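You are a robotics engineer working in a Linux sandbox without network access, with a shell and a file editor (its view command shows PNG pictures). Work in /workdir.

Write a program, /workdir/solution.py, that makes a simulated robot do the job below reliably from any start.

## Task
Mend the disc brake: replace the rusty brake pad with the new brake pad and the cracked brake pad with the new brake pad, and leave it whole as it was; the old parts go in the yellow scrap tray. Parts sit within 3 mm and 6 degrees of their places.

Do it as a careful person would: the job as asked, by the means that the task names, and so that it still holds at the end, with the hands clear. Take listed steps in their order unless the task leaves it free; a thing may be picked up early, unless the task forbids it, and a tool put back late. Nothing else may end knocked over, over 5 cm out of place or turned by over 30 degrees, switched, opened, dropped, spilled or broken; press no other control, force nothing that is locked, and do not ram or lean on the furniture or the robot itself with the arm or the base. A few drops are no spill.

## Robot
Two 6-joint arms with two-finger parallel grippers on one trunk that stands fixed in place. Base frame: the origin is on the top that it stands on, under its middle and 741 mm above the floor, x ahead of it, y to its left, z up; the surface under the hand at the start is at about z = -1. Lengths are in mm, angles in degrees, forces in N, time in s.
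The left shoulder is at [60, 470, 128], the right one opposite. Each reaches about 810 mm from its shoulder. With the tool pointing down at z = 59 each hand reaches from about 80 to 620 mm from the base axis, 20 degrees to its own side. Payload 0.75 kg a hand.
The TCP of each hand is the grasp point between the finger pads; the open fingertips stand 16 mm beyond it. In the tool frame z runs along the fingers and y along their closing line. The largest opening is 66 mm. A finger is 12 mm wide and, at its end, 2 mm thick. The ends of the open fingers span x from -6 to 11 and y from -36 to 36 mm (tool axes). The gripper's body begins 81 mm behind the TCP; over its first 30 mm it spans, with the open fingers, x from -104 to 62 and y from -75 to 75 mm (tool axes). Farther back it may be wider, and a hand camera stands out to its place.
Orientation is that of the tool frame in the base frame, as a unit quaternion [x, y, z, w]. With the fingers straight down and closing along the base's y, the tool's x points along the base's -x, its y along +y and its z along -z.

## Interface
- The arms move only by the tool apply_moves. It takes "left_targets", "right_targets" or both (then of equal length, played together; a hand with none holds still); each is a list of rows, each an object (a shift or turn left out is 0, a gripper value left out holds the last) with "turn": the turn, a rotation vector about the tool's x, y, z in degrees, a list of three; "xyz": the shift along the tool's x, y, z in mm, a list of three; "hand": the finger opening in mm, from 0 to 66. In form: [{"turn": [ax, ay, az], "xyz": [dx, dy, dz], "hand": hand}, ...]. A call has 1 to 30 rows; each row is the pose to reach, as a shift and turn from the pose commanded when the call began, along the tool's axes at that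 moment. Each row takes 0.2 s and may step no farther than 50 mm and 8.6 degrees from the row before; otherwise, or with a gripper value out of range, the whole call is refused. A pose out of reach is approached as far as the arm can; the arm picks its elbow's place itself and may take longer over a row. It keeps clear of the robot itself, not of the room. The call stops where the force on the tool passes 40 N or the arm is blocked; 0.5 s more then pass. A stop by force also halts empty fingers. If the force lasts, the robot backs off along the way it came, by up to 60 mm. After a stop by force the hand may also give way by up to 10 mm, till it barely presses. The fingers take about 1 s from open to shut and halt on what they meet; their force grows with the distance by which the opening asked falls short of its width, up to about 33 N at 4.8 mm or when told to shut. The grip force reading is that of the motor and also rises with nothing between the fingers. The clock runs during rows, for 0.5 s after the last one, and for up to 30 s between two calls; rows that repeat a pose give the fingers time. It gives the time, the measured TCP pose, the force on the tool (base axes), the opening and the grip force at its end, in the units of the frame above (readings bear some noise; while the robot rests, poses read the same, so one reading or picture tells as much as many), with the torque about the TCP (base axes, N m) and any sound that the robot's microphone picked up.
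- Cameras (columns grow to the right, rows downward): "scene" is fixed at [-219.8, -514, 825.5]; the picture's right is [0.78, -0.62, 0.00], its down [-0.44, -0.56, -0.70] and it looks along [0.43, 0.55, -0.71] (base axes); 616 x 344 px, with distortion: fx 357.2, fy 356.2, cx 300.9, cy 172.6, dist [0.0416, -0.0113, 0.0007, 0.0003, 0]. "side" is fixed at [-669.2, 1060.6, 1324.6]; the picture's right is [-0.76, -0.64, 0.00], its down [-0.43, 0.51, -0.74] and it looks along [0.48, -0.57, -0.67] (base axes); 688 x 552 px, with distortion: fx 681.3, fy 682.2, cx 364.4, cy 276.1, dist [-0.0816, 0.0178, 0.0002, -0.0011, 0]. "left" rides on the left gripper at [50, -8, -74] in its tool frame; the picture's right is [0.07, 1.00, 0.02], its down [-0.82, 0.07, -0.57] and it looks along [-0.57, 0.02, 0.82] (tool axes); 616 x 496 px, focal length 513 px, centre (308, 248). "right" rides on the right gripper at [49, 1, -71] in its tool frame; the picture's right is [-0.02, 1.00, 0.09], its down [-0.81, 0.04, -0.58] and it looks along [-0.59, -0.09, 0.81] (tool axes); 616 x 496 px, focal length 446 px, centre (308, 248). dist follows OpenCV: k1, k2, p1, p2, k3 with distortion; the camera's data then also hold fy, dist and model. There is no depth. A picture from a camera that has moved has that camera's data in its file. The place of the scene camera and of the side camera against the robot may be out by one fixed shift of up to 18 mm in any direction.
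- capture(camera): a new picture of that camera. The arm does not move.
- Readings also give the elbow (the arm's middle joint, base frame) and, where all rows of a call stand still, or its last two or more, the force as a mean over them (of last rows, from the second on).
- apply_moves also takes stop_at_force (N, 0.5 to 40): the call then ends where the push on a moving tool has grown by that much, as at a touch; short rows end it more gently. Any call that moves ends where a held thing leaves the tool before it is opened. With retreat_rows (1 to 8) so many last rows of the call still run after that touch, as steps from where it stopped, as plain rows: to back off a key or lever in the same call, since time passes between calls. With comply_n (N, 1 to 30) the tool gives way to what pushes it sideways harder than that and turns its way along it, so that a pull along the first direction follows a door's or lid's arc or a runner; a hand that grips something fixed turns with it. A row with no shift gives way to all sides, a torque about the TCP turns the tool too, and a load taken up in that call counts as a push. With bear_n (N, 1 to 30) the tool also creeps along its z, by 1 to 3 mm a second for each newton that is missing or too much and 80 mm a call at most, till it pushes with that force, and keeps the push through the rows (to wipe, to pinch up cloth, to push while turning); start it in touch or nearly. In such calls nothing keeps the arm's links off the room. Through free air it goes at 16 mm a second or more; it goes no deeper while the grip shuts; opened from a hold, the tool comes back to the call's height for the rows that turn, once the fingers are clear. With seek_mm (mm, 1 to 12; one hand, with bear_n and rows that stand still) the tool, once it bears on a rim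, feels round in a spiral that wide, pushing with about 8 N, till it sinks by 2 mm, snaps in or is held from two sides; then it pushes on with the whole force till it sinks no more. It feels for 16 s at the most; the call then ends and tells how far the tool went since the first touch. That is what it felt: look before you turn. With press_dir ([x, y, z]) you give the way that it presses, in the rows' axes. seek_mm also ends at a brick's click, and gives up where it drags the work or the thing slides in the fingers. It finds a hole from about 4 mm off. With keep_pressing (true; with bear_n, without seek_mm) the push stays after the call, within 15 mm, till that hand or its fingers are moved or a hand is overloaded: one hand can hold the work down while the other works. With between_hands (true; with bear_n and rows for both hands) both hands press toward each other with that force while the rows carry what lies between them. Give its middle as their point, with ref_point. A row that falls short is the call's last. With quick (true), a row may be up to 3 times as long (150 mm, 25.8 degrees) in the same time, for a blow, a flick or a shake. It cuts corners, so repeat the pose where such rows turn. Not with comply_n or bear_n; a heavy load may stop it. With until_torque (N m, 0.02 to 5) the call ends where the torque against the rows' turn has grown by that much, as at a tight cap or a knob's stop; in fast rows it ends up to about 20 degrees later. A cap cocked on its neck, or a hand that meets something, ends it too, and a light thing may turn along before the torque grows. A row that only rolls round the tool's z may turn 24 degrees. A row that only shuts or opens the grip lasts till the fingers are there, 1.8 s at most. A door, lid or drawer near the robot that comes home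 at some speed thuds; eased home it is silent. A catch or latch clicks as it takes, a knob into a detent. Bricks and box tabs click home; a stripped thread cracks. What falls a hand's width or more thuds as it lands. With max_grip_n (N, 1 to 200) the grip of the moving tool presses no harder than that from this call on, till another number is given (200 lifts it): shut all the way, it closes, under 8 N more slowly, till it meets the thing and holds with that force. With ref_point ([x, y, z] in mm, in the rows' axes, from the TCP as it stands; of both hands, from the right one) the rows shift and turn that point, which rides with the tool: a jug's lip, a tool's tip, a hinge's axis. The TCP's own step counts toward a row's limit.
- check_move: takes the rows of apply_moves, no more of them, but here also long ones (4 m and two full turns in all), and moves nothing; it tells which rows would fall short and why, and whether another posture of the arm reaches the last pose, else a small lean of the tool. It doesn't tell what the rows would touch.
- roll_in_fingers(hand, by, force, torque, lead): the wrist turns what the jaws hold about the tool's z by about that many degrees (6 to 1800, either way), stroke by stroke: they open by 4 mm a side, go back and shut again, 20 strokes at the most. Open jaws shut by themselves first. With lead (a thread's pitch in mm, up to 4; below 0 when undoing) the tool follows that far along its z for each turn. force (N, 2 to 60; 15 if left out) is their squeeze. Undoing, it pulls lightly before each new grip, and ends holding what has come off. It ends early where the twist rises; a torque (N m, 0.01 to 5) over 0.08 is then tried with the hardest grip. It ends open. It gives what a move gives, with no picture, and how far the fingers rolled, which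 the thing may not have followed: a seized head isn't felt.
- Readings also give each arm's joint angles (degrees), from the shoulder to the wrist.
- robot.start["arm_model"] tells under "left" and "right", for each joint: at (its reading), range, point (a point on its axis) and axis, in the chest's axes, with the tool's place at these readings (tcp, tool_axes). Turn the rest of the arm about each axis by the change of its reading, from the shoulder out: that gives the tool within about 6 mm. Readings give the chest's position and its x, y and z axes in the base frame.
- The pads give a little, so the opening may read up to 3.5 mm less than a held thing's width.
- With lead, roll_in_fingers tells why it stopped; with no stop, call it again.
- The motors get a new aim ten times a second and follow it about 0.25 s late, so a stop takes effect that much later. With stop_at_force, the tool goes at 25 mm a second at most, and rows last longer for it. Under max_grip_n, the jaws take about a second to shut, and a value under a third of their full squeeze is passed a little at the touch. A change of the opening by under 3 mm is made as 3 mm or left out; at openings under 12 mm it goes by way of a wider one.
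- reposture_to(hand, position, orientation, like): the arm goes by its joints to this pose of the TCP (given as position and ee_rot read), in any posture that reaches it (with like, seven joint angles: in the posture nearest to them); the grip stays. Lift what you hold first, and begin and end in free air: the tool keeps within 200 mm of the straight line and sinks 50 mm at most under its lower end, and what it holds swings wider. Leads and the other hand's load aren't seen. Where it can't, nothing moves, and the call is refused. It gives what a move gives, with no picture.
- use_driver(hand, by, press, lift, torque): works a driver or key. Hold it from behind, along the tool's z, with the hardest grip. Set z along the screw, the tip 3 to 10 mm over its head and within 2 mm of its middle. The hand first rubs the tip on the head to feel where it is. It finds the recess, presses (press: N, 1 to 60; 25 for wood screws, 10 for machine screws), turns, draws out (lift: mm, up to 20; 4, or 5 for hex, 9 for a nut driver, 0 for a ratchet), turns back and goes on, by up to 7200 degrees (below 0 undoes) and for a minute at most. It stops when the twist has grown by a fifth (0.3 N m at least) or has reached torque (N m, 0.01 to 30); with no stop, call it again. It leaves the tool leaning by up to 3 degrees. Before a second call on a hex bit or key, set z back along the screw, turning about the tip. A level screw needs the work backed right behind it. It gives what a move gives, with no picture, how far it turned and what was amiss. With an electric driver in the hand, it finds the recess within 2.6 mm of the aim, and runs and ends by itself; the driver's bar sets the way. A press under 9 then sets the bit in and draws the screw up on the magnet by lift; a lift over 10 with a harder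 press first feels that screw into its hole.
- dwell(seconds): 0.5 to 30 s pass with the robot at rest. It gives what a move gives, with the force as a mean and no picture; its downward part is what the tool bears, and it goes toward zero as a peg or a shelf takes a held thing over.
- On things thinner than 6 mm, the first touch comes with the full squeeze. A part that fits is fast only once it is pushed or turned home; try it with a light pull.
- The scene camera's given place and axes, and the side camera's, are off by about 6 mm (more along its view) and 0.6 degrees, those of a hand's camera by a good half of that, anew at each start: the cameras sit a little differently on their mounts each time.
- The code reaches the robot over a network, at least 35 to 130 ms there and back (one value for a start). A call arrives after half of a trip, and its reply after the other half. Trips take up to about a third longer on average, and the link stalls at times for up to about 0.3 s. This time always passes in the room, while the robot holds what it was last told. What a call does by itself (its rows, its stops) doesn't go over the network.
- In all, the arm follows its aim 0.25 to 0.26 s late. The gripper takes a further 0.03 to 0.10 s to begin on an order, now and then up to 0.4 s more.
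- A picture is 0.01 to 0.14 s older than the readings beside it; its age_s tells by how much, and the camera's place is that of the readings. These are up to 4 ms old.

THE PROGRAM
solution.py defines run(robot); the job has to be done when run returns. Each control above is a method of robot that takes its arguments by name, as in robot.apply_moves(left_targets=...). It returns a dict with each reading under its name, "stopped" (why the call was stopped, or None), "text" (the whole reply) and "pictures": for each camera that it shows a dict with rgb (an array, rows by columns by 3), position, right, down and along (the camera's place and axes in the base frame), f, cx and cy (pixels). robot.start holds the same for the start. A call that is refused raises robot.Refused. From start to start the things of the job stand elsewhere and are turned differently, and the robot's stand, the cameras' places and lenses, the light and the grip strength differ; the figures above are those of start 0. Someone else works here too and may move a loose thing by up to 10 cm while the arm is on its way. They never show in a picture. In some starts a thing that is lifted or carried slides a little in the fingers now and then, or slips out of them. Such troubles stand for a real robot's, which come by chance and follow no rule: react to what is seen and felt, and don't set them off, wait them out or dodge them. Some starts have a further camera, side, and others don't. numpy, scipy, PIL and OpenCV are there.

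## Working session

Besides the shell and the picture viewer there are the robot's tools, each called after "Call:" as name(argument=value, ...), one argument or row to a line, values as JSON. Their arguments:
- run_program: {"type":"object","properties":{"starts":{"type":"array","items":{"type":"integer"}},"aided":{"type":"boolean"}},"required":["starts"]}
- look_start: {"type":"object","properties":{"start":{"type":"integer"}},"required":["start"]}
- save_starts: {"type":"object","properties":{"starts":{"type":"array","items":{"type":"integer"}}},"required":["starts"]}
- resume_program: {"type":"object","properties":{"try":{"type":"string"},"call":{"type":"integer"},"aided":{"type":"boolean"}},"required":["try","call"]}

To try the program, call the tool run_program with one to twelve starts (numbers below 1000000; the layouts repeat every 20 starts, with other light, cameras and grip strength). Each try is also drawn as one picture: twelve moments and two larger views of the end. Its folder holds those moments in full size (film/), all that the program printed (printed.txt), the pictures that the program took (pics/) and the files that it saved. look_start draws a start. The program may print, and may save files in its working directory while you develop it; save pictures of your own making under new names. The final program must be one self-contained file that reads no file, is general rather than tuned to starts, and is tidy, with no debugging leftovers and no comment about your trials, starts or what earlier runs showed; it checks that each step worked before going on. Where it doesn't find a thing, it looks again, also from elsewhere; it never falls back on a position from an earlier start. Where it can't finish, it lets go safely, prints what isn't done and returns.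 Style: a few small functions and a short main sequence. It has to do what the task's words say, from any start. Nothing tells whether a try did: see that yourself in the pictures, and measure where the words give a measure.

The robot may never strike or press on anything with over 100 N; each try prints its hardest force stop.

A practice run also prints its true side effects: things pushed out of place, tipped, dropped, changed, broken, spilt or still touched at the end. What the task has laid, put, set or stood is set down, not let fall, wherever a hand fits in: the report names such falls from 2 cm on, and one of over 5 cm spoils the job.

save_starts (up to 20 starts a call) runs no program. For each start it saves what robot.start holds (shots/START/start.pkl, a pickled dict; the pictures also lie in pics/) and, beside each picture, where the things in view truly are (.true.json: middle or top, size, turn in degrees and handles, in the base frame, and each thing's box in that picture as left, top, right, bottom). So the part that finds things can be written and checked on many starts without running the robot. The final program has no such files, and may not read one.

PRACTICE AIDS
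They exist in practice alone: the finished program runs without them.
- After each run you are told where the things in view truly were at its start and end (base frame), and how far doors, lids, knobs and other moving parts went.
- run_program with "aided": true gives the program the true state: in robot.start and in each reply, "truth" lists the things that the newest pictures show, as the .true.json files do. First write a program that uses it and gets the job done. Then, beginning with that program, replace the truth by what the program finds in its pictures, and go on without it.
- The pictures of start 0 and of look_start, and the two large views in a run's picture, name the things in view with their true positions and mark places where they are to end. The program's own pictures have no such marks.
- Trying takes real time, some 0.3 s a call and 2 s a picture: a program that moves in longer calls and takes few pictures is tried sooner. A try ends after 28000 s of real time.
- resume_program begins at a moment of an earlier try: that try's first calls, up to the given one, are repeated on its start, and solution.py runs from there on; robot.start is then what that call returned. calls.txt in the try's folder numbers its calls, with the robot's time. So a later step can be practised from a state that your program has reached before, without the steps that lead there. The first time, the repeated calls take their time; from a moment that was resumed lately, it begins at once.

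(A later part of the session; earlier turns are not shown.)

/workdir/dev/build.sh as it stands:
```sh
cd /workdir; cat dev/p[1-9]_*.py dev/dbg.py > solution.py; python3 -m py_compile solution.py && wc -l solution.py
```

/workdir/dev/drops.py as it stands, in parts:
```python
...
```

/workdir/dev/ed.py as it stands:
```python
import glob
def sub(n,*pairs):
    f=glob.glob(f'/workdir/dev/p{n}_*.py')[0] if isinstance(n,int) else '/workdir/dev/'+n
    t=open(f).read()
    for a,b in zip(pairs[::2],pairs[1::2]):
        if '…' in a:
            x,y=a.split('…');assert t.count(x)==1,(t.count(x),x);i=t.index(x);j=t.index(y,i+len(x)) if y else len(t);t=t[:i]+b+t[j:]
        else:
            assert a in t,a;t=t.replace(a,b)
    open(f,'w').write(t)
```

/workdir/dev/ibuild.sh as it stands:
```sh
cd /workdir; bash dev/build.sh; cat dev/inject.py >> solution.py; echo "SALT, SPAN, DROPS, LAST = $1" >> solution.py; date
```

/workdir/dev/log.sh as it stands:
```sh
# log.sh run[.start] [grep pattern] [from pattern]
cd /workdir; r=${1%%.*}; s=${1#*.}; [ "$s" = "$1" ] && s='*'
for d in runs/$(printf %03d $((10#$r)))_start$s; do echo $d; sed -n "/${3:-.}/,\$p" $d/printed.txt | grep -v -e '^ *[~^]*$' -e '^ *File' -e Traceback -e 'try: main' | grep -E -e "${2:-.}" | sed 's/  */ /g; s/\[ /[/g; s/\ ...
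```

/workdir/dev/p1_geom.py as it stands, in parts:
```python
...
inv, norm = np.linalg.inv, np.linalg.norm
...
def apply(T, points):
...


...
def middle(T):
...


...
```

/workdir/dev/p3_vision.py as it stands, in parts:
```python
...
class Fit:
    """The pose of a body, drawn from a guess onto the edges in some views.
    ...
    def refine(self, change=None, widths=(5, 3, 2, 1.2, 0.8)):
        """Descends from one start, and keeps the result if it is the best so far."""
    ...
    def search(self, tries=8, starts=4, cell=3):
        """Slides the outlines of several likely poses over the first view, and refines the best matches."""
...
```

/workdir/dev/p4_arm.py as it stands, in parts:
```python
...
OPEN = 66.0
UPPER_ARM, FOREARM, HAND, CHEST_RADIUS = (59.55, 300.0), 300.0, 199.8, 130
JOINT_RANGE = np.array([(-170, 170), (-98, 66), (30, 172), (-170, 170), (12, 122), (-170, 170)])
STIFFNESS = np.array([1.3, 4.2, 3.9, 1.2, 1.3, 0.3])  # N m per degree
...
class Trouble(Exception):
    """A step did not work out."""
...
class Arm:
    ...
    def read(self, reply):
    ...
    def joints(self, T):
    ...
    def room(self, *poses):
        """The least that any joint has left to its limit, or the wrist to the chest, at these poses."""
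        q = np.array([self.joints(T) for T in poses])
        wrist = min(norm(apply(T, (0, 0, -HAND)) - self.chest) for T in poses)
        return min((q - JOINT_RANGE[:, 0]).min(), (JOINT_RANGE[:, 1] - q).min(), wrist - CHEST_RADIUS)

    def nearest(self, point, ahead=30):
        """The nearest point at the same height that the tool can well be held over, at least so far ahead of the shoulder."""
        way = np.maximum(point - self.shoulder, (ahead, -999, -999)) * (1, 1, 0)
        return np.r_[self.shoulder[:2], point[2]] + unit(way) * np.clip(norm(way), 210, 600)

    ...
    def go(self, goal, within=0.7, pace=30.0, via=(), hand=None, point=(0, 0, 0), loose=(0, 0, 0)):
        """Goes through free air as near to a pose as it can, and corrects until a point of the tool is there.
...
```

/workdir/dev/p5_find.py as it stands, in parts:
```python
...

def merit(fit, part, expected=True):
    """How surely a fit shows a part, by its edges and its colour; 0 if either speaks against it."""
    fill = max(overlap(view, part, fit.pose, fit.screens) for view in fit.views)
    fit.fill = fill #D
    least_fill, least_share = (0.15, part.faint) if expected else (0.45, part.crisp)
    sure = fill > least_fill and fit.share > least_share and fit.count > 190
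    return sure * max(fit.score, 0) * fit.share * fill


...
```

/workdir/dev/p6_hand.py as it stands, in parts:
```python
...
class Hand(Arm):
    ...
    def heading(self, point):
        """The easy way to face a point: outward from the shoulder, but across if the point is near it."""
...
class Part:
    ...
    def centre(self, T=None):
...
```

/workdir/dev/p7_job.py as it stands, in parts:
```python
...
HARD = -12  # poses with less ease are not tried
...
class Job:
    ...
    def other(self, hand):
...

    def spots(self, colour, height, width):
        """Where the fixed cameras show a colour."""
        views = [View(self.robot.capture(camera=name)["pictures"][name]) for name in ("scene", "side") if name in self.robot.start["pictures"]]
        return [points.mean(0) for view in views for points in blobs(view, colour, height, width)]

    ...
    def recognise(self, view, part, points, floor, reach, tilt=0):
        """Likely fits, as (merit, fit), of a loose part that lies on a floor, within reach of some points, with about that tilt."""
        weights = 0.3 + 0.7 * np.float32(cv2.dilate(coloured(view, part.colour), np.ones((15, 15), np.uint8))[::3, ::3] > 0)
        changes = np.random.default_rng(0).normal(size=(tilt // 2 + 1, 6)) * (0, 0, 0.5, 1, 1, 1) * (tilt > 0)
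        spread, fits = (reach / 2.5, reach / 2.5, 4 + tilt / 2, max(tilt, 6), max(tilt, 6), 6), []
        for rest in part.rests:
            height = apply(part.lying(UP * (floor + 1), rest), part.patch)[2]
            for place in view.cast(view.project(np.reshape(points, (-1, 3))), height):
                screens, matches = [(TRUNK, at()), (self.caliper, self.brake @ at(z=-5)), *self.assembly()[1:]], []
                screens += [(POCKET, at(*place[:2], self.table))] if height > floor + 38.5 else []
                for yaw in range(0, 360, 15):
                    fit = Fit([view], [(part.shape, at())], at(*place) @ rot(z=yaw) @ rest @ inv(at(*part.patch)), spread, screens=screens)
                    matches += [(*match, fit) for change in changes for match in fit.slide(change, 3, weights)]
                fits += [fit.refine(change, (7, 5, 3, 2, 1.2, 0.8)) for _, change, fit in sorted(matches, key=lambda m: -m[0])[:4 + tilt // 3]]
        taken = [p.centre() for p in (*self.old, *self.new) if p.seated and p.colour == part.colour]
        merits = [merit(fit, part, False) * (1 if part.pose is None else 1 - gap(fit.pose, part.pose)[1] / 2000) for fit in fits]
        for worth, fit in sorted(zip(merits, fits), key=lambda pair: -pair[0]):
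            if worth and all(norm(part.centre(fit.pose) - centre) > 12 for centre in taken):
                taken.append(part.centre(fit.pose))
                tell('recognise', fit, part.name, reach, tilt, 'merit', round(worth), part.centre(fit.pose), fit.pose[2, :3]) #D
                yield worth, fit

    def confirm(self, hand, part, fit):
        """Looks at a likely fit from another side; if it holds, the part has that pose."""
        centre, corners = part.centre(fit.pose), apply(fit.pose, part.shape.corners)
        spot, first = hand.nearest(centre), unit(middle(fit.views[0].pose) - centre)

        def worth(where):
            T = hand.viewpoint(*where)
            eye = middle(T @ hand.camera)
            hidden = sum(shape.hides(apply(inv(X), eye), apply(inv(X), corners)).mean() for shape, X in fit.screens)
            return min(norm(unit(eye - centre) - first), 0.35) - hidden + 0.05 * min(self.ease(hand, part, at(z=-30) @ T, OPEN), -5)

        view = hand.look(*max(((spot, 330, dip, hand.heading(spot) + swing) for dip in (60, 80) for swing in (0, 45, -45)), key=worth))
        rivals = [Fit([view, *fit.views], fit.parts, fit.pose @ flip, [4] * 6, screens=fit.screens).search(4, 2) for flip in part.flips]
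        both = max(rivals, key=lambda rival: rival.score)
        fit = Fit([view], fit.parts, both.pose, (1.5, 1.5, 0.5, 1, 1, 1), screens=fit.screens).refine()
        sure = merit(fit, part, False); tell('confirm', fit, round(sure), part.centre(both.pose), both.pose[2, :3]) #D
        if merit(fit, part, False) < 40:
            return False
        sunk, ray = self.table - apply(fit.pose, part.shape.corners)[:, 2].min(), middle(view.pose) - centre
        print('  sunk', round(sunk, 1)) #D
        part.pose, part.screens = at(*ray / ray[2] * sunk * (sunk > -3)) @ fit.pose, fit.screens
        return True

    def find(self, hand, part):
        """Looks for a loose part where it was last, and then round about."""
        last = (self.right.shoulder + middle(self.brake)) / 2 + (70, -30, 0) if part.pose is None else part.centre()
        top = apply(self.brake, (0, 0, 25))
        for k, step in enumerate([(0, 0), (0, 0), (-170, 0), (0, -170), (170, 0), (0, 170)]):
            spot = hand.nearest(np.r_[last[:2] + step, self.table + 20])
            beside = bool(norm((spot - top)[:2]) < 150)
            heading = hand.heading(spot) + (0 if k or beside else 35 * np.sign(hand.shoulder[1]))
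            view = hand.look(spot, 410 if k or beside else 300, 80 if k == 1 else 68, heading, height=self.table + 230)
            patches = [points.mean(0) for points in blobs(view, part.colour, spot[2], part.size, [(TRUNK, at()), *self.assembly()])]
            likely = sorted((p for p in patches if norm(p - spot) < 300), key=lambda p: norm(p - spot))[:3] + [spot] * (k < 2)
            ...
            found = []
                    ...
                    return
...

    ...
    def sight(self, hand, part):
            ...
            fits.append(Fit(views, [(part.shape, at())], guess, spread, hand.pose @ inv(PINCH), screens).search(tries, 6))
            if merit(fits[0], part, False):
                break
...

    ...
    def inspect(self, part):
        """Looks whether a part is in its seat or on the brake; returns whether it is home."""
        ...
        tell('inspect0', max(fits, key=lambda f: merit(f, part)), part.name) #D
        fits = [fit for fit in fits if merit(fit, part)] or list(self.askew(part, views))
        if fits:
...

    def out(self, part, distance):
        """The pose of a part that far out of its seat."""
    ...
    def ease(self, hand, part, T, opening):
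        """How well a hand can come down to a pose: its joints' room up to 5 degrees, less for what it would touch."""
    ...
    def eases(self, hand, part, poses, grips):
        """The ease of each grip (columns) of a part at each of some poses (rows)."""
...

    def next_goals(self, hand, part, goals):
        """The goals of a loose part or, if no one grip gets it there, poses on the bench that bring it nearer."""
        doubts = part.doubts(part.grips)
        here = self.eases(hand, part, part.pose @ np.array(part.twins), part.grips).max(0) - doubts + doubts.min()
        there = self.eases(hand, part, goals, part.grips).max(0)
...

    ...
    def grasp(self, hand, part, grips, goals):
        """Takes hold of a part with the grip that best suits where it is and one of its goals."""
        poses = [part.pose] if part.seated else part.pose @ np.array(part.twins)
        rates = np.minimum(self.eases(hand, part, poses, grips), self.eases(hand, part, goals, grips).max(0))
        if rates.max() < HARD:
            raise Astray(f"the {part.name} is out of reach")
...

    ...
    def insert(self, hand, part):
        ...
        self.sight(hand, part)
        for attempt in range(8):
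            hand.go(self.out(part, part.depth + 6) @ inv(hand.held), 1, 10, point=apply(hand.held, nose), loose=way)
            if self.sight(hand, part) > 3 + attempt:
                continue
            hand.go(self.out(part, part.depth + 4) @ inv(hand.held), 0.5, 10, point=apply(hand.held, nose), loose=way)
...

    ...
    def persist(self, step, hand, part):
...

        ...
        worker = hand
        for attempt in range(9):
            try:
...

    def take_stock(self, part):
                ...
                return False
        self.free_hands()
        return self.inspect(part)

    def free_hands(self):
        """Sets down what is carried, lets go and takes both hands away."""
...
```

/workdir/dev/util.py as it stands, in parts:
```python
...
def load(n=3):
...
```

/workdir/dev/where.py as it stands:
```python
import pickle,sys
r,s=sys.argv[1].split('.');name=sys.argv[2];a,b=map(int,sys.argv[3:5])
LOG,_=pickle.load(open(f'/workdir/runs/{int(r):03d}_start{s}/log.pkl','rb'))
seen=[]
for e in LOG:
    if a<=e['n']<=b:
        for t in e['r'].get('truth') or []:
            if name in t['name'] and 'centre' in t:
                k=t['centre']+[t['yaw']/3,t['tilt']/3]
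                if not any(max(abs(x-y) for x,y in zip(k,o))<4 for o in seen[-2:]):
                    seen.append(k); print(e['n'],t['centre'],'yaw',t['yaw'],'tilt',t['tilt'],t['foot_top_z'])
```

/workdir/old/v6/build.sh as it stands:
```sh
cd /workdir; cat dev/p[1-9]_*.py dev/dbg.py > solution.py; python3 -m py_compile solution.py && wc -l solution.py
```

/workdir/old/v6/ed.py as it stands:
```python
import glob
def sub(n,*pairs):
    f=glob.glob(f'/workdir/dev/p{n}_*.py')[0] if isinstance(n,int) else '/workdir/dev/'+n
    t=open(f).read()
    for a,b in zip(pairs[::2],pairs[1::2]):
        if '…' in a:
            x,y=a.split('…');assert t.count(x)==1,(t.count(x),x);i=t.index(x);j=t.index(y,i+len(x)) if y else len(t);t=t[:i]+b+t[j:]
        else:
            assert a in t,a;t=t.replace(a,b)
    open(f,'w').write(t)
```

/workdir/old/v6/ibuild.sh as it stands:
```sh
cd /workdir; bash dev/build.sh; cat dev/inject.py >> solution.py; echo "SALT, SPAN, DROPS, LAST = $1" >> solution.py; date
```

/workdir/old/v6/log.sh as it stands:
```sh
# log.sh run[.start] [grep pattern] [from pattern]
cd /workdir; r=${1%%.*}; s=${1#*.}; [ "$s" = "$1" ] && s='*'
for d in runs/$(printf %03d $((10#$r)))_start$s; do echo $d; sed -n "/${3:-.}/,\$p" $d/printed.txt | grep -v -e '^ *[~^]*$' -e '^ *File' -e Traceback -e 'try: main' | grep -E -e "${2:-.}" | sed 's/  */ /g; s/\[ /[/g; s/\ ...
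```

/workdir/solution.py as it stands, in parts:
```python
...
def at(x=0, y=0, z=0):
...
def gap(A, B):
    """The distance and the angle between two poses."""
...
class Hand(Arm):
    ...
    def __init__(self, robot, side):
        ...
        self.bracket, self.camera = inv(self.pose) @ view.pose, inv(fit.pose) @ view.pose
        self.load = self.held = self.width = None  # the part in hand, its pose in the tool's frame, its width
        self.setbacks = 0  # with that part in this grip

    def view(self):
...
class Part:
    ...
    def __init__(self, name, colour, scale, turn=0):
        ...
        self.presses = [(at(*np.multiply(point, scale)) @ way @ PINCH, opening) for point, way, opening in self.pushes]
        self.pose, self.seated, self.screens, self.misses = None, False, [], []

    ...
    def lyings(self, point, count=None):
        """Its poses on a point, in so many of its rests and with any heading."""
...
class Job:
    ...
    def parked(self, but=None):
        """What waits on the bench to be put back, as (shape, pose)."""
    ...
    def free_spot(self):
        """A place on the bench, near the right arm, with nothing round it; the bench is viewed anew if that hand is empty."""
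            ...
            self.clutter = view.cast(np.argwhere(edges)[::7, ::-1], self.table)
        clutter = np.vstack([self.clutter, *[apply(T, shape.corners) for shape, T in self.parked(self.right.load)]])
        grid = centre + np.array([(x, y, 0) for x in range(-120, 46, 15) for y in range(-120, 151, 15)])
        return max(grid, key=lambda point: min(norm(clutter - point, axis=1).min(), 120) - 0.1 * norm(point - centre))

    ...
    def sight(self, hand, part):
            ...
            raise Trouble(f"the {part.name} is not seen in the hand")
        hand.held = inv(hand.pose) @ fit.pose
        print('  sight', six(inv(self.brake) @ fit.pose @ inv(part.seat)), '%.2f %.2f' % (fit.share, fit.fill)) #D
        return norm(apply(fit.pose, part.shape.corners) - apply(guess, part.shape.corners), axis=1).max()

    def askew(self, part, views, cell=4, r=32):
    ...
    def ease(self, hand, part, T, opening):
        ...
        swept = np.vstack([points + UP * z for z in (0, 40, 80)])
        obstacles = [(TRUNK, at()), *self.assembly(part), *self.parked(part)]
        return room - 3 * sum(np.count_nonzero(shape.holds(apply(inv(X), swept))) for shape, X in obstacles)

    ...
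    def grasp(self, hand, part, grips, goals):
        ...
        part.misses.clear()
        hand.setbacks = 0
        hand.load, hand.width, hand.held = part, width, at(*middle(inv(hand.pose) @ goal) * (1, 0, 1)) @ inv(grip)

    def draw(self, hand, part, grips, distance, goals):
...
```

View /workdir/pics/a.png

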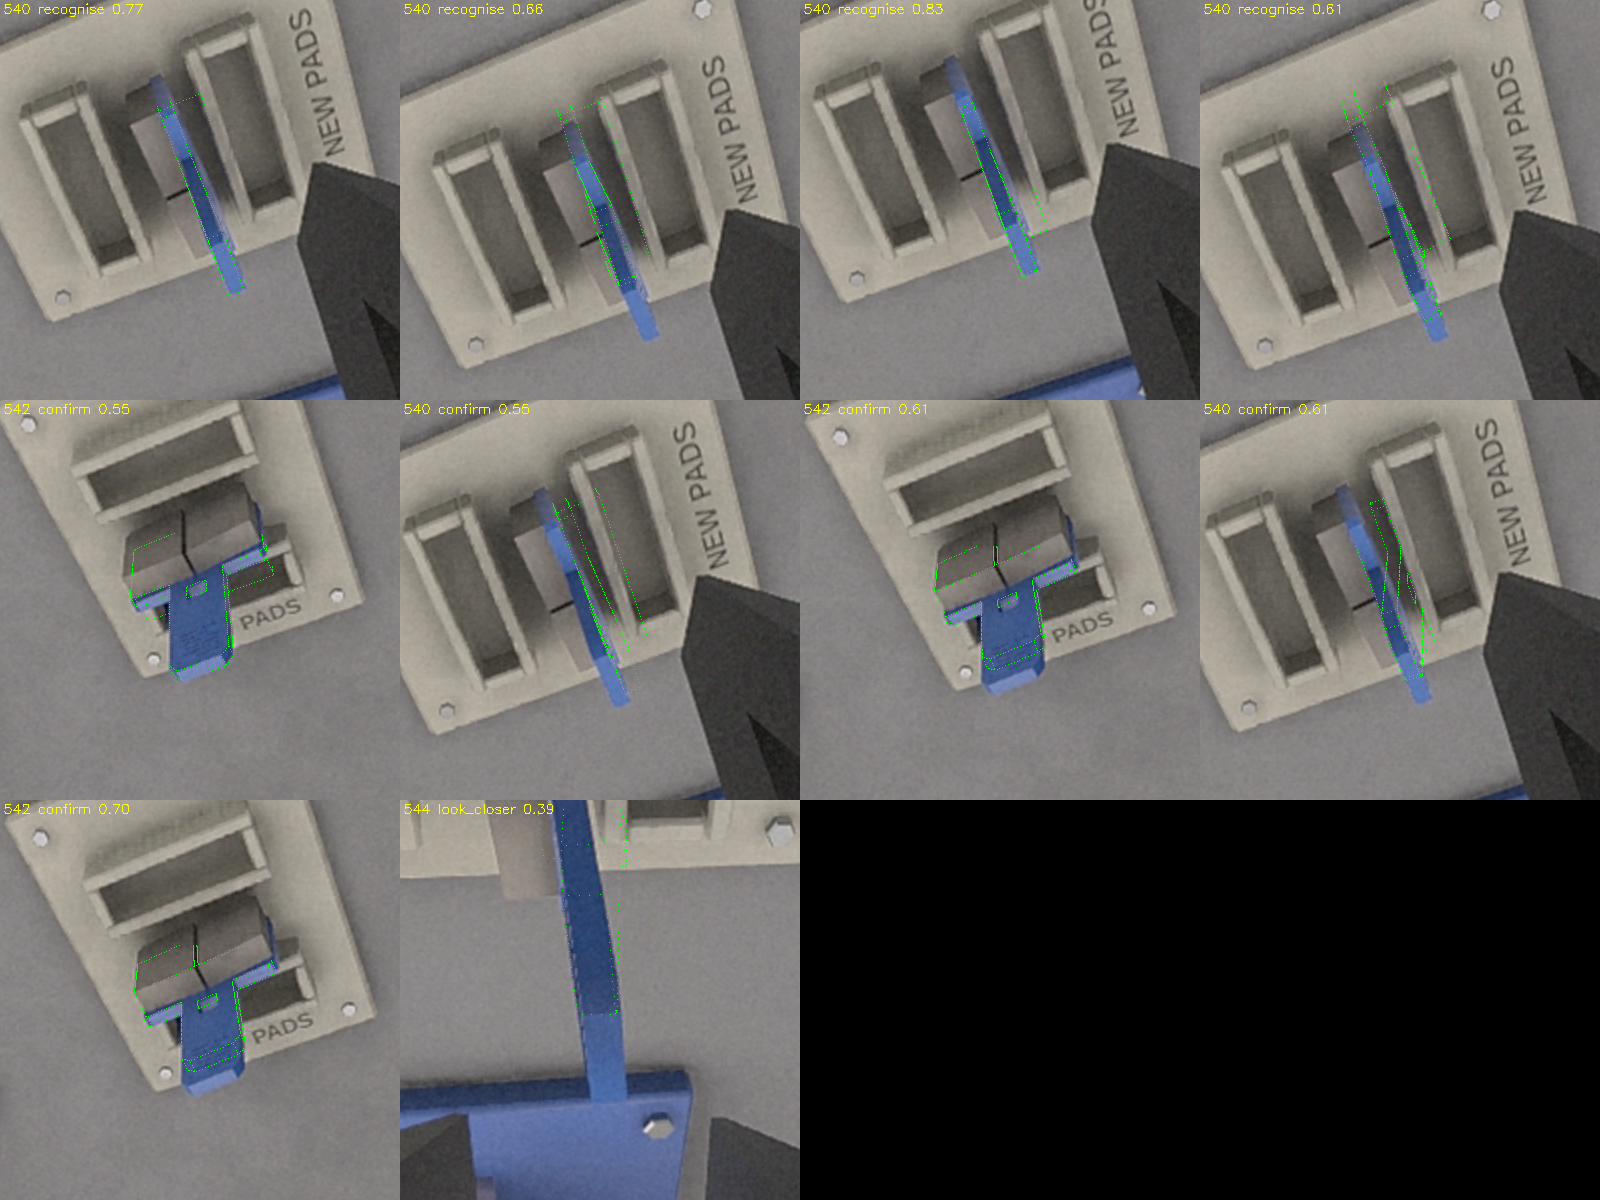

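```bash
cd /workdir && python3 - <<'E'
import pickle,numpy as np
LOG,_=pickle.load(open('runs/032_start78/log.pkl','rb'))
for e in LOG:
    if e['n'] in (689,712,733,734,735,765,766):
        s='left' if e['n']>760 else 'right'
        rows=e['kw'].get(s+'_targets',[{}])
        print(e['n'],len(rows),np.round(rows[-1].get('xyz',0)),e['r'].get(s+'_position'),e['r'].get(s+'_joint angles'),e['r'].get(s+'_force'),[l[40:190] for l in e['text'].split('\n') if 'short' in l or 'stopped' in l])
E
cat > /tmp/ins.py <<'E'
import glob,pickle,re,numpy as np
rows=[]
for d in sorted(glob.glob('runs/0*_start*')):
    if int(d[5:8])<23 or int(d[5:8])==31: continue
    try: L,F=pickle.load(open(d+'/log.pkl','rb'))
    except: continue
    t=open(d+'/printed.txt').read()
    truth={e['n']:e['r'].get('truth') for e in L}
    for m in re.finditer(r'^(\d+) inspect0? \[.*?\] share ([\d.]+) (\d+) fill ([\d.]+) (pad cover|pad pin|new \w+ pad|rusty pad|cracked pad)',t,re.M):
        n=int(m.group(1));name=m.group(5);key={'pad cover':'cover','pad pin':'pin','rusty pad':'rusty','cracked pad':'cracked'}.get(name,'new')
        what='inspect0' if 'inspect0' in m.group(0) else 'inspect'
        X=[f['X'] for f in F if f['at']==n and f['what']==what][0]
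        c={'cover':(0,0,16.5),'pin':(-10,0,9.5)}.get(key,(-12.7,0,7))
        p=X[:3,:3]@c+X[:3,3]
        tr=[x for k in range(n-3,n+1) for x in truth.get(k) or [] if key in x['name']]
        e=min([np.linalg.norm(p-x['centre']) for x in tr],default=999)
        rows.append((key,e<10,float(m.group(2)),float(m.group(4)),int(m.group(3)),d[5:],n))
for key in ('cover','pin','new','rusty','cracked'):
    T=sorted(set(r for r in rows if r[0]==key and r[1]),key=lambda r:r[2]);Fa=sorted(set(r for r in rows if r[0]==key and not r[1]),key=lambda r:-r[2])
    print(key,len(T),'true lowest',[(r[2],r[3]) for r in T[:8]]);print('   ',len(Fa),'false highest',[(r[2],r[3]) for r in Fa[:8]])
E
python3 /tmp/ins.py
```

```text
689 11 [-18. -19.  47.] [296.1, -472.9, 49.2] [-26.0, -20.8, 0.0, 157.5, 55.8, 37.6, 75.1] [0.6, -2.4, 0.0] ["ar as the arm can: row 11 (row 11: the arm would meet the robot's body; short by 4.0 mm and 4.0 degrees)"]
712 1 [-4. -3.  3.] [294.8, -474.6, 43.7] [-26.5, -19.5, 0.0, 157.8, 56.9, 37.0, 73.5] [2.9, -1.3, 0.4] ["ar as the arm can: row 1 (row 1: the arm would meet the robot's body; short by 5.0 mm and 1.0 degrees)"]
733 1 [-7. -6.  6.] [284.4, -484.6, 79.7] [-33.7, -27.0, 0.0, 154.4, 47.3, 49.9, 69.5] [1.3, 0.1, 1.8] []
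734 20 [ 170.  -48. -189.] [255.1, -418.1, 326.4] [1.2, -29.4, 0.0, 99.6, 14.5, 106.6, 2.5] [2.7, 0.7, 3.6] []
735 9 [ 46. 142.  28.] [197.5, -277.1, 325.6] [59.3, -27.4, 0.0, 98.1, -5.7, 98.3, 3.8] [0.4, -3.0, -4.0] []
765 1 0 None None None []
766 1 [ 5. -1. -6.] [235.4, 63.7, 308.7] [67.6, 19.9, 0.0, 46.8, -2.1, 110.8, 3.2] [3.5, -8.9, 5.5] []
cover 45 true lowest [(0.72, 0.82), (0.75, 0.74), (0.76, 0.89), (0.77, 0.77), (0.77, 0.88), (0.79, 0.83), (0.8, 0.86), (0.81, 0.61)]
    53 false highest [(0.82, 0.82), (0.82, 0.83), (0.74, 0.86), (0.72, 0.87), (0.55, 0.44), (0.54, 0.46), (0.53, 0.46), (0.52, 0.69)]
pin 42 true lowest [(0.56, 0.88), (0.59, 0.8), (0.59, 0.86), (0.59, 0.85), (0.62, 0.83), (0.63, 0.84), (0.63, 0.83), (0.63, 0.88)]
    60 false highest [(0.79, 0.89), (0.68, 0.83), (0.63, 0.82), (0.37, 0.0), (0.36, 0.0), (0.35, 0.0), (0.35, 0.0), (0.35, 0.0)]
new 87 true lowest [(0.7, 0.81), (0.74, 0.8), (0.75, 0.78), (0.75, 0.74), (0.75, 0.8), (0.75, 0.8), (0.77, 0.8), (0.77, 0.81)]
    98 false highest [(0.9, 0.86), (0.88, 0.77), (0.87, 0.84), (0.86, 0.81), (0.85, 0.76), (0.85, 0.8), (0.85, 0.8), (0.85, 0.76)]
rusty 0 true lowest []
    43 false highest [(0.4, 0.01), (0.38, 0.56), (0.36, 0.62), (0.36, 0.05), (0.35, 0.53), (0.35, 0.6), (0.34, 0.6), (0.34, 0.59)]
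cracked 11 true lowest [(0.68, 0.96), (0.71, 0.97), (0.72, 0.96), (0.75, 0.96), (0.77, 0.99), (0.77, 0.99), (0.82, 0.99), (0.82, 0.97)]
    54 false highest [(0.51, 0.92), (0.48, 0.88), (0.45, 0.85), (0.45, 0.56), (0.43, 0.85), (0.42, 0.85), (0.4, 0.6), (0.38, 0.89)]
```

```bash
cd /workdir/dev && cat > /tmp/e.py <<'E'
from ed import sub
sub(4,'''        """The least that any joint has left to its limit, or the wrist to the chest, at these poses."""…
    def nearest''','''        """The least that any joint has left to its limit, or the wrist to the chest, at these poses.

        Beyond the arm's reach, the lean that the tool needs counts against it.
        """
        q, wrists = np.array([self.joints(T) for T in poses]), np.array([apply(T, (0, 0, -HAND)) for T in poses])
        leans = np.degrees(np.maximum(norm(wrists - self.shoulder, axis=1) - REACH, 0) / HAND)
        q[:, 2] = np.maximum(q[:, 2], JOINT_RANGE[2, 0] - leans)
        return min((q - JOINT_RANGE[:, 0]).min(), (JOINT_RANGE[:, 1] - q).min(), norm(wrists - self.chest, axis=1).min() - CHEST_RADIUS)
''',
'UPPER_ARM, FOREARM, HAND, CHEST_RADIUS = (59.55, 300.0), 300.0, 199.8, 130','UPPER_ARM, FOREARM, HAND, REACH, CHEST_RADIUS = (59.55, 300.0), 300.0, 199.8, 598, 130',
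'(30, 172)','(30, 157)')
sub(5,'''def merit(fit, part, expected=True):
    """How surely a fit shows a part, by its edges and its colour; 0 if either speaks against it."""''','''def merit(fit, part, doubt=0.0):
    """How surely a fit shows a part, by its edges and its colour; 0 if either is too weak for the doubt (0 to 1) that it is there."""''',
'''    least_fill, least_share = (0.15, part.faint) if expected else (0.45, part.crisp)
    sure = fill > least_fill and fit.share > least_share and fit.count > 190
''','''    sure = fill > 0.15 + 0.3 * doubt and fit.share > part.faint + (part.crisp - part.faint) * doubt and fit.count > 190
''')
sub(7,'merit(fit, part, False)','merit(fit, part, 1)','merit(fits[0], part, False)','merit(fits[0], part, 1)',
'''        taken = [p.centre() for p in (*self.old, *self.new) if p.seated and p.colour == part.colour]
''','''        taken = self.lookalikes(part)
''',
'''    def spots(self, colour''','''    def lookalikes(self, part):
        """The centres of the seated pads that look like a part."""
        return [p.centre() for p in self.new if p.seated and p is not part and p.colour == part.colour]

    def spots(self, colour''',
'''if worth and all(norm(part.centre(fit.pose) - centre) > 12 for centre in taken):''','''if worth and all(norm(part.centre(fit.pose) - centre) > 14 for centre in taken):''',
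'''            if merit(fit, part, 1) and all(merit(single, part) for single in singles):
''','''            apart = all(norm(part.centre(fit.pose) - centre) > 14 for centre in self.lookalikes(part))
            if apart and merit(fit, part, 1) and all(merit(single, part) for single in singles):
''',
'''        fits = [fit for fit in fits if merit(fit, part)] or''','''        fits = [fit for fit in fits if merit(fit, part, 0.5)] or''',
'''        rivals = [Fit([view, *fit.views], fit.parts, fit.pose @ flip, [4] * 6, screens=fit.screens).search(4, 2) for flip in part.flips]
        both = max(rivals, key=lambda rival: rival.score)
        fit = Fit([view], fit.parts, both.pose, (1.5, 1.5, 0.5, 1, 1, 1), screens=fit.screens).refine()
''','''        guesses = [fit.pose @ flip for flip in part.flips] + [other.pose for _, other in self.recognise(view, part, centre, self.table + 3, 40)][:2]
        both = max((Fit([view, *fit.views], fit.parts, X, [4] * 6, screens=fit.screens).search(4, 2) for X in guesses), key=lambda f: f.score)
        fit = Fit([view], fit.parts, both.pose, (1.5, 1.5, 0.5, 1, 1, 1), screens=fit.screens).refine()
''',
'''        top = apply(self.brake, (0, 0, 25))
        for k, step''','''        top, swing = apply(self.brake, (0, 0, 25)), next(part.swings) * np.sign(hand.shoulder[1])
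        for k, step''',
'''            heading = hand.heading(spot) + (0 if k or beside else 35 * np.sign(hand.shoulder[1]))
''','''            heading = hand.heading(spot) + swing + (0 if k or beside else 35 * np.sign(hand.shoulder[1]))
''',
'''    def next_goals(self''','''    def takes(self, hand, part, grips):
        """The poses that a part is as good as in, and how well each grip (columns) takes it from above at each (rows)."""
        poses = [part.pose] if part.seated else part.pose @ np.array(part.twins)
        slopes = np.array([[abs((T @ grip)[2, 1]) for grip, _, _ in grips] for T in poses])
        return poses, self.eases(hand, part, poses, grips) - 40 * np.maximum(slopes - 0.55, 0)

    def next_goals(self''',
'''self.eases(hand, part, part.pose @ np.array(part.twins), part.grips).max(0) - doubts''','''self.takes(hand, part, part.grips)[1].max(0) - doubts''',
'''        poses = [part.pose] if part.seated else part.pose @ np.array(part.twins)
        rates = np.minimum(self.eases(hand, part, poses, grips), self.eases(hand, part, goals, grips).max(0))
''','''        poses, rates = self.takes(hand, part, grips)
        rates = np.minimum(rates, self.eases(hand, part, goals, grips).max(0))
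''',
'''        for attempt in range(8):
            hand.go(''','''        for attempt in range(8):
            if self.ease(hand, part, self.out(part, 0) @ inv(hand.held), hand.opening) < HARD:
                raise Trouble(f"the {part.name} has turned in the fingers")
            hand.go(''',
'for attempt in range(9):','for attempt in range(12):',
'''        self.free_hands()
        return self.inspect(part)
''','''        self.free_hands()
        return part.pose is not None and norm((part.centre() - middle(self.brake))[:2]) < 150 and self.inspect(part)
''')
E
PYTHONPATH=. python3 /tmp/e.py; cat fake.py; grep -n "free_spot" p7_job.py
```

```text
import sys,re,time;sys.path.insert(0,'dev')
from util import *
g=load(7);globals().update({k:v for k,v in g.items() if not k.startswith('__')})
class R: start=pickle.load(open('shots/0/start.pkl','rb'))
job=Job(R)
95:    def free_spot(self):
282:        poses = part.lyings(self.free_spot())
372:        goals = part.lyings(self.free_spot(), 1)
478:                spot = self.free_spot() if hand is self.right else middle(self.find_tray())
```

```bash
cd /workdir/dev && cat > /tmp/e.py <<'E'
from ed import sub
sub(7,'''            if self.ease(hand, part, self.out(part, 0) @ inv(hand.held), hand.opening) < HARD:
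                raise Trouble(f"the {part.name} has turned in the fingers")
''','',
'''        hand.held = inv(hand.pose) @ fit.pose
''','''        hand.held = inv(hand.pose) @ fit.pose
        if gap(hand.held, inv(hand.grip))[1] > 35:
            raise Trouble(f"the {part.name} has turned in the fingers")
''',
'''        hand.setbacks = 0
        hand.load, hand.width, hand.held = part, width, at(*middle(inv(hand.pose) @ goal) * (1, 0, 1)) @ inv(grip)
''','''        hand.load, hand.grip, hand.width, hand.setbacks = part, grip, width, 0
        hand.held = at(*middle(inv(hand.pose) @ goal) * (1, 0, 1)) @ inv(grip)
''',
'''        top, swing = apply(self.brake, (0, 0, 25)), next(part.swings) * np.sign(hand.shoulder[1])
''','''        top, swing = apply(self.brake, (0, 0, 25)), (0, 20, -20)[part.searches % 3]
        part.searches += 1
''',
'''hand.heading(spot) + swing + (0 if k or beside else 35 * np.sign(hand.shoulder[1]))''','''hand.heading(spot) + (swing + (0 if k or beside else 35)) * np.sign(hand.shoulder[1])''',
'''    def free_spot(self):
        """A place on the bench, near the right arm, with nothing round it; the bench is viewed anew if that hand is empty."""
''','''    def free_spot(self, part):
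        """A place for a part on the bench, near the right arm, with nothing round it.

        The cover goes outward, which keeps the pin, that may roll, away from the bench's edge.
        """
''',
'''        return max(grid, key=lambda point: min(norm(clutter - point, axis=1).min(), 120) - 0.1 * norm(point - centre))''',
'''        wish = centre - (0, 110 * (part is self.cover), 0)
        return max(grid, key=lambda point: min(norm(clutter - point, axis=1).min(), 120) - 0.1 * norm(point - wish))''',
'self.parked(self.right.load)','self.parked(part)',
'part.lyings(self.free_spot()','part.lyings(self.free_spot(part)','self.free_spot() if','self.free_spot(hand.load) if')
sub(6,'''        self.load = self.held = self.width = None  # the part in hand, its pose in the tool's frame, its width
        self.setbacks = 0  # with that part in this grip
''','''        self.load = self.held = None  # the part in hand, and its pose in the tool's frame
        self.grip, self.width, self.setbacks = None, 0, 0  # how that part was taken, and how often that has failed since
''','''self.pose, self.seated, self.screens, self.misses = None, False, [], []''','''self.pose, self.seated, self.screens, self.misses, self.searches = None, False, [], [], 0''')
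E
PYTHONPATH=. python3 /tmp/e.py; cd ..; python3 -m pyflakes solution.py 2>/dev/null | head; bash dev/ibuild.sh "3, (5,150), ('cracked','new','install pad'), 'none'"
```

```text
1333 solution.py
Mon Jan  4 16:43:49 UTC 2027
```

Call:
run_program(
  starts=[74,70,76,77,78,79],
  aided=true,
)

```text
start 74: the program ran to its end; ended at 1558 s after 1014 calls; force stops 0; side effects: none; picture: runs/033_start74/film.png
truly, at the start (base frame, mm): new brake pad middle [168.0, -267.0, 44.0], turned -87.0 degrees; new brake pad middle [203.0, -270.0, 44.0], turned -85.0 degrees; pad pin middle [191.0, -6.0, 132.0], turned -87.0 degrees; pad cover middle [201.0, -5.0, 138.0], turned -87.0 degrees; rusty brake pad middle [189.0, -6.0, 129.0], turned -87.0 degrees; cracked brake pad middle [213.0, -4.0, 129.0], turned 93.0 degrees; yellow scrap tray top [189.0, 274.0, -6.0], turned -82.0 degrees; leaflet middle [394.0, 287.0, 124.0], turned -84.0 degrees; scrap tray middle [189.0, 274.0, 7.0], turned -82.0 degrees; hydraulic fluid bottle middle [653.0, -120.0, 92.0], turned -67.0 degrees
truly, at the end (base frame, mm): new brake pad middle [188.0, -6.0, 129.0], turned -87.0 degrees; new brake pad middle [213.0, -5.0, 129.0], turned 93.0 degrees; pad pin middle [191.0, -6.0, 131.0], turned 93.0 degrees; pad cover middle [201.0, -5.0, 138.0], turned -87.0 degrees; rusty brake pad middle [216.0, 288.0, 1.0], turned -163.0 degrees; cracked brake pad middle [154.0, 292.0, 1.0], turned 10.0 degrees; yellow scrap tray top [189.0, 276.0, -6.0], turned -81.0 degrees; leaflet middle [394.0, 287.0, 124.0], turned -84.0 degrees; scrap tray middle [189.0, 276.0, 7.0], turned -81.0 degrees

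start 70: the program ran to its end; ended at 2109 s after 1135 calls; force stops 0; side effects: none; picture: runs/033_start70/film.png
truly, at the start (base frame, mm): new brake pad middle [191.0, -258.0, 55.0], turned -82.0 degrees; new brake pad middle [249.0, -250.0, 55.0], turned -82.0 degrees; pad pin middle [192.0, 4.0, 147.0], turned -82.0 degrees; pad cover middle [203.0, 6.0, 154.0], turned -82.0 degrees; rusty brake pad middle [191.0, 4.0, 145.0], turned -82.0 degrees; cracked brake pad middle [216.0, 8.0, 145.0], turned 98.0 degrees; yellow scrap tray top [172.0, 268.0, 3.0], turned -91.0 degrees; scrap tray middle [172.0, 268.0, 16.0], turned -91.0 degrees; hydraulic fluid bottle middle [623.0, -17.0, 102.0], turned -105.0 degrees; leaflet middle [493.0, 394.0, 123.0], turned -77.0 degrees
truly, at the end (base frame, mm): new brake pad middle [216.0, 8.0, 145.0], turned 98.0 degrees; new brake pad middle [191.0, 3.0, 145.0], turned -82.0 degrees; pad pin middle [192.0, 4.0, 147.0], turned 98.0 degrees; pad cover middle [203.0, 6.0, 154.0], turned -83.0 degrees; rusty brake pad middle [207.0, 275.0, 10.0], turned 179.0 degrees; cracked brake pad middle [142.0, 277.0, 10.0], turned 164.0 degrees; yellow scrap tray top [168.0, 274.0, 3.0], turned -94.0 degrees; scrap tray middle [168.0, 274.0, 16.0], turned -94.0 degrees; leaflet middle [493.0, 394.0, 123.0], turned -77.0 degrees

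start 76: the program ran to its end; ended at 1618 s after 1091 calls; force stops 0; side effects: none; picture: runs/033_start76/film.png
truly, at the start (base frame, mm): new brake pad middle [173.0, -246.0, 53.0], turned -101.0 degrees; new brake pad middle [209.0, -256.0, 53.0], turned -101.0 degrees; pad pin middle [261.0, 1.0, 142.0], turned -101.0 degrees; pad cover middle [272.0, -1.0, 149.0], turned -101.0 degrees; rusty brake pad middle [260.0, 1.0, 139.0], turned -101.0 degrees; cracked brake pad middle [284.0, -4.0, 139.0], turned 79.0 degrees; yellow scrap tray top [319.0, 286.0, 2.0], turned -104.0 degrees; leaflet middle [543.0, 201.0, 129.0], turned -108.0 degrees; scrap tray middle [319.0, 286.0, 16.0], turned -104.0 degrees; hydraulic fluid bottle middle [618.0, -181.0, 105.0], turned -111.0 degrees
truly, at the end (base frame, mm): new brake pad middle [261.0, 2.0, 139.0], turned -102.0 degrees; new brake pad middle [285.0, -3.0, 139.0], turned 79.0 degrees; pad pin middle [262.0, 1.0, 142.0], turned 79.0 degrees; pad cover middle [272.0, -1.0, 149.0], turned -102.0 degrees; rusty brake pad middle [356.0, 279.0, 9.0], turned -14.0 degrees; cracked brake pad middle [285.0, 275.0, 9.0], turned 166.0 degrees; yellow scrap tray top [319.0, 286.0, 2.0], turned -104.0 degrees; scrap tray middle [319.0, 286.0, 16.0], turned -104.0 degrees; leaflet middle [543.0, 201.0, 129.0], turned -108.0 degrees

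start 77: the program ran to its end; ended at 1700 s after 1156 calls; force stops 0; side effects: none; picture: runs/033_start77/film.png
truly, at the start (base frame, mm): new brake pad middle [302.0, -268.0, 51.0], turned -87.0 degrees; new brake pad middle [360.0, -264.0, 51.0], turned -87.0 degrees; pad pin middle [324.0, -6.0, 143.0], turned -87.0 degrees; pad cover middle [335.0, -5.0, 150.0], turned -87.0 degrees; rusty brake pad middle [322.0, -6.0, 141.0], turned -87.0 degrees; cracked brake pad middle [348.0, -5.0, 141.0], turned 93.0 degrees; yellow scrap tray top [326.0, 263.0, -1.0], turned -77.0 degrees; scrap tray middle [326.0, 263.0, 13.0], turned -77.0 degrees
truly, at the end (base frame, mm): new brake pad middle [322.0, -6.0, 141.0], turned -87.0 degrees; new brake pad middle [347.0, -5.0, 141.0], turned 93.0 degrees; pad pin middle [325.0, -6.0, 143.0], turned 93.0 degrees; pad cover middle [335.0, -5.0, 150.0], turned -86.0 degrees; rusty brake pad middle [350.0, 277.0, 6.0], turned 12.0 degrees; cracked brake pad middle [285.0, 266.0, 6.0], turned -168.0 degrees; yellow scrap tray top [318.0, 262.0, -1.0], turned -76.0 degrees; scrap tray middle [318.0, 262.0, 13.0], turned -76.0 degrees

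start 78: the program ran to its end; ended at 1389 s after 950 calls; force stops 0; side effects: none; picture: runs/033_start78/film.png
truly, at the start (base frame, mm): new brake pad middle [195.0, -373.0, 49.0], turned -94.0 degrees; new brake pad middle [231.0, -392.0, 49.0], turned -96.0 degrees; pad pin middle [251.0, -117.0, 143.0], turned -94.0 degrees; pad cover middle [263.0, -117.0, 150.0], turned -94.0 degrees; rusty brake pad middle [250.0, -117.0, 140.0], turned -94.0 degrees; cracked brake pad middle [276.0, -118.0, 140.0], turned 86.0 degrees; yellow scrap tray top [283.0, 164.0, -4.0], turned -104.0 degrees; brake cleaner can middle [679.0, 452.0, 100.0], turned -85.0 degrees; scrap tray middle [283.0, 164.0, 10.0], turned -104.0 degrees
truly, at the end (base frame, mm): new brake pad middle [250.0, -117.0, 140.0], turned -94.0 degrees; new brake pad middle [276.0, -118.0, 140.0], turned 86.0 degrees; pad pin middle [252.0, -117.0, 143.0], turned 86.0 degrees; pad cover middle [263.0, -117.0, 150.0], turned -94.0 degrees; rusty brake pad middle [317.0, 164.0, 3.0], turned -17.0 degrees; cracked brake pad middle [248.0, 182.0, 3.0], turned 159.0 degrees; yellow scrap tray top [283.0, 164.0, -4.0], turned -104.0 degrees; scrap tray middle [283.0, 164.0, 10.0], turned -104.0 degrees; leaflet middle [568.0, 176.0, 131.0], turned -77.0 degrees

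start 79: the program ran to its end; ended at 2917 s after 1317 calls; force stops 0; side effects: none; picture: runs/033_start79/film.png
truly, at the start (base frame, mm): new brake pad middle [277.0, -258.0, 46.0], turned -90.0 degrees; new brake pad middle [333.0, -258.0, 46.0], turned -90.0 degrees; pad pin middle [314.0, 2.0, 134.0], turned -90.0 degrees; pad cover middle [325.0, 2.0, 141.0], turned -90.0 degrees; rusty brake pad middle [312.0, 2.0, 132.0], turned -90.0 degrees; cracked brake pad middle [337.0, 2.0, 132.0], turned 90.0 degrees; yellow scrap tray top [295.0, 290.0, -4.0], turned -95.0 degrees; scrap tray middle [295.0, 290.0, 10.0], turned -95.0 degrees; leaflet middle [588.0, 281.0, 132.0], turned -98.0 degrees
truly, at the end (base frame, mm): new brake pad middle [313.0, 3.0, 132.0], turned -90.0 degrees; new brake pad middle [337.0, 3.0, 132.0], turned 90.0 degrees; pad pin middle [314.0, 2.0, 134.0], turned 92.0 degrees; pad cover middle [325.0, 2.0, 141.0], turned -90.0 degrees; rusty brake pad middle [332.0, 292.0, 3.0], turned -6.0 degrees; cracked brake pad middle [268.0, 307.0, 3.0], turned 175.0 degrees; yellow scrap tray top [295.0, 288.0, -4.0], turned -95.0 degrees; scrap tray middle [295.0, 288.0, 10.0], turned -95.0 degrees; leaflet middle [598.0, 278.0, 132.0], turned -96.0 degrees
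```

```bash
cd /workdir && bash dev/build.sh; mkdir -p old/v7 && cp dev/p*.py old/v7/; python3 dev/drops.py 33 | grep -v -E ': g[0-9](\*2)?$|: g[0-9]+\|INJ\[[^]]*\]\|lost\|g[0-9]+$'
```

```text
1333 solution.py
033_start70
   226 scrap cracked pad : g0|INJ[226 9 331 ]|lost|has moved|not found|is out of reach|not found|g1|missed|g0|missed|is out of reach|g20
   729 install new front pad : g11|INJ[ 176 -186 156 ]|lost|g10|g6
033_start74
   232 scrap cracked pad : g0|INJ[215 1 228 ]|lost|g11|lost|g7
   354 install new rear pad : g1|INJ[ 198 -274 167 ]|lost|g11|lost|g7|lost|g12|g8
033_start76
   329 install new rear pad : g1|INJ[ 213 -250 148 ]|lost|g7|has turned in the fingers*2|g1
   638 install new front pad : g11|INJ[ 376 -468 78 ]|lost|g11|g8|g0
   985 install pad cover : g0|INJ[ 411 -382 37 ]
033_start77
   518 install new front pad : g11|INJ[ 244 -151 161 ]|lost|g11|lost|g11|missed|something is in the way to|has moved|g15|missed|g11|g7|g0
033_start78
   214 scrap cracked pad : g4|INJ[ 291 -107 259 ]|lost|is out of reach|g6|g4
   444 install new rear pad : g1|INJ[ 232 -391 211 ]|lost|g7|has turned in the fingers*2|g1
   605 install new front pad : g1|INJ[ 201 -367 195 ]|lost|g10|g6
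033_start79
   77 park pad pin : g1|g0
   226 scrap cracked pad : g0|INJ[340 9 333 ]|lost|not found|is out of reach|g1|missed|not found|has moved|not found*2|is out of reach|has moved|g6
   808 install new front pad : has moved|g11|INJ[ 240 -154 78 ]|lost|g11|has moved|g7|g0
```

```bash
cd /workdir && for s in 70 79; do bash dev/log.sh 33.$s 'grasp|Setback|confirm.*fill [01]... [1-9]|inspect |close |==' 'INJ' | awk '/== install/{exit} 1' | sed 's/\[[^]]*\] share/share/' | cut -c1-130; python3 dev/where.py 33.$s cracked 255 680 | awk 'NR<9'; done
```

```text
runs/033_start70
Setback: the cracked pad left the fingers.
300 confirm share 0.84 439 fill 0.95 209 [270.6 -11.5 41.2] [-0.1 -0.2 1]
 close 0.0 0.6176072234762979 [271.5 -6.8 52.8]
Setback: the cracked pad has moved.
Setback: the cracked pad was not found.
363 confirm share 0.83 387 fill 0.80 106 [263.5 6.9 81.3] [-0.1 -0.3 1]
Setback: the cracked pad is out of reach.
384 confirm share 0.60 203 fill 0.90 13 [261.5 128 37] [0.1 -0.3 0.9]
Setback: the cracked pad was not found.
451 confirm share 0.64 391 fill 0.61 58 [165.9 -144.9 52.2] [0.1 -0.1 1]
 close 0.0 0.7892813641900122 [167.5 -141.3 51.7]
grasp cracked pad 0 1 5 off [0.1 -1.5 1.2 0.5 -0.4 -0] opening 0.0 4.5
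Setback: the cracked pad was missed.
485 confirm share 0.58 476 fill 0.95 79 [139.3 8.2 55.2] [0.1 -0.1 1]
 close 0.0 0.039647577092511016 [136.6 11.4 55.3]
grasp cracked pad 0 0 -1 off [-2 3 -0.7 0.2 -0.3 -0.6] opening 0.0 4.5
Setback: the cracked pad was missed.
560 confirm share 0.79 677 fill 0.97 239 [47.5 319.1 5.9] [1 0 0.]
Setback: the cracked pad is out of reach.
571 confirm share 0.77 635 fill 0.99 233 [50.5 319.3 3.8] [1 0 0.]
 close 76.65240226508632 0.997716894977169 [48.5 316.3 8.1]
grasp cracked pad 0 20 5 off [0.1 0.6 -0.1 -0.3 0.5 0.2] opening 53.8 54.3
621 confirm share 0.77 615 fill 0.86 206 [146.7 277.9 9.1] [1 -0 -0.]
255 [219.0, 8.0, 193.0] yaw 98.0 tilt 1 [144.0, 242.0]
256 [219.0, 10.0, 219.0] yaw 98.0 tilt 2 [170.0, 268.0]
257 [37.0, 297.0, 22.0] yaw 148.0 tilt 96 [3.0, 42.0]
258 [46.0, 319.0, 6.0] yaw 135.0 tilt 90 [-1.0, 13.0]
590 [46.0, 316.0, 36.0] yaw 136.0 tilt 90 [29.0, 43.0]
591 [240.0, 428.0, 305.0] yaw 158.0 tilt 113 [279.0, 330.0]
593 [224.0, 364.0, 306.0] yaw 149.0 tilt 112 [281.0, 330.0]
595 [172.0, 309.0, 308.0] yaw 156.0 tilt 111 [283.0, 332.0]
runs/033_start79
Setback: the cracked pad left the fingers.
Setback: the cracked pad was not found.
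338 confirm share 0.65 277 fill 0.64 25 [268.9 -131.9 41.1] [0.1 -0.1 1]
350 confirm share 0.59 543 fill 0.94 122 [506.6 79.9 -22.1] [-0.7 0.6 0.3]
Setback: the cracked pad is out of reach.
401 confirm share 0.66 366 fill 0.97 89 [563.1 162.8 134] [-0.6 0.5 0.6]
 close 0.0 0.5137931034482759 [555.1 162.1 134.1]
grasp cracked pad 0 1 5 off [0.3 2.7 3.3 -0.4 0.3 -0.1] opening 0.0 4.4
Setback: the cracked pad was missed.
Setback: the cracked pad was not found.
499 confirm share 0.68 458 fill 0.88 93 [398 3.4 55.9] [0.2 0.1 1]
 close 0.0 0.8407960199004975 [393.1 3.1 56]
Setback: the cracked pad has moved.
521 confirm share 0.60 474 fill 0.51 22 [372.5 -21.2 94.8] [-0.1 0.4 0.9]
Setback: the cracked pad was not found.
Setback: the cracked pad was not found.
621 confirm share 0.59 544 fill 0.81 86 [266.5 164.9 43.7] [-0.6 -0.5 0.6]
Setback: the cracked pad is out of reach.
634 confirm share 0.71 543 fill 0.56 79 [332.4 292.3 -3.2] [-1 0.2 -0.1]
 close 0.0 0.2331639135959339 [330.1 289.6 4.9]
Setback: the cracked pad has moved.
666 confirm share 0.83 532 fill 0.92 209 [230.8 292.2 23.6] [-0.9 0 0.5]
 close 87.59247133188286 0.9279949022939677 [229.1 292.5 23.7]
grasp cracked pad 0 6 5 off [0.8 0.4 1.4 -0.1 -0.1 0.1] opening 19.8 20.7
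708 confirm share 0.75 512 fill 0.92 176 [267.9 308.1 5.7] [-1 0 -0.]
255 [341.0, 5.0, 212.0] yaw 90.0 tilt 2 [165.0, 259.0]
256 [306.0, 294.0, 38.0] yaw 94.0 tilt 53 [-5.0, 81.0]
257 [230.0, 292.0, 24.0] yaw 99.0 tilt 60 [-5.0, 53.0]
```

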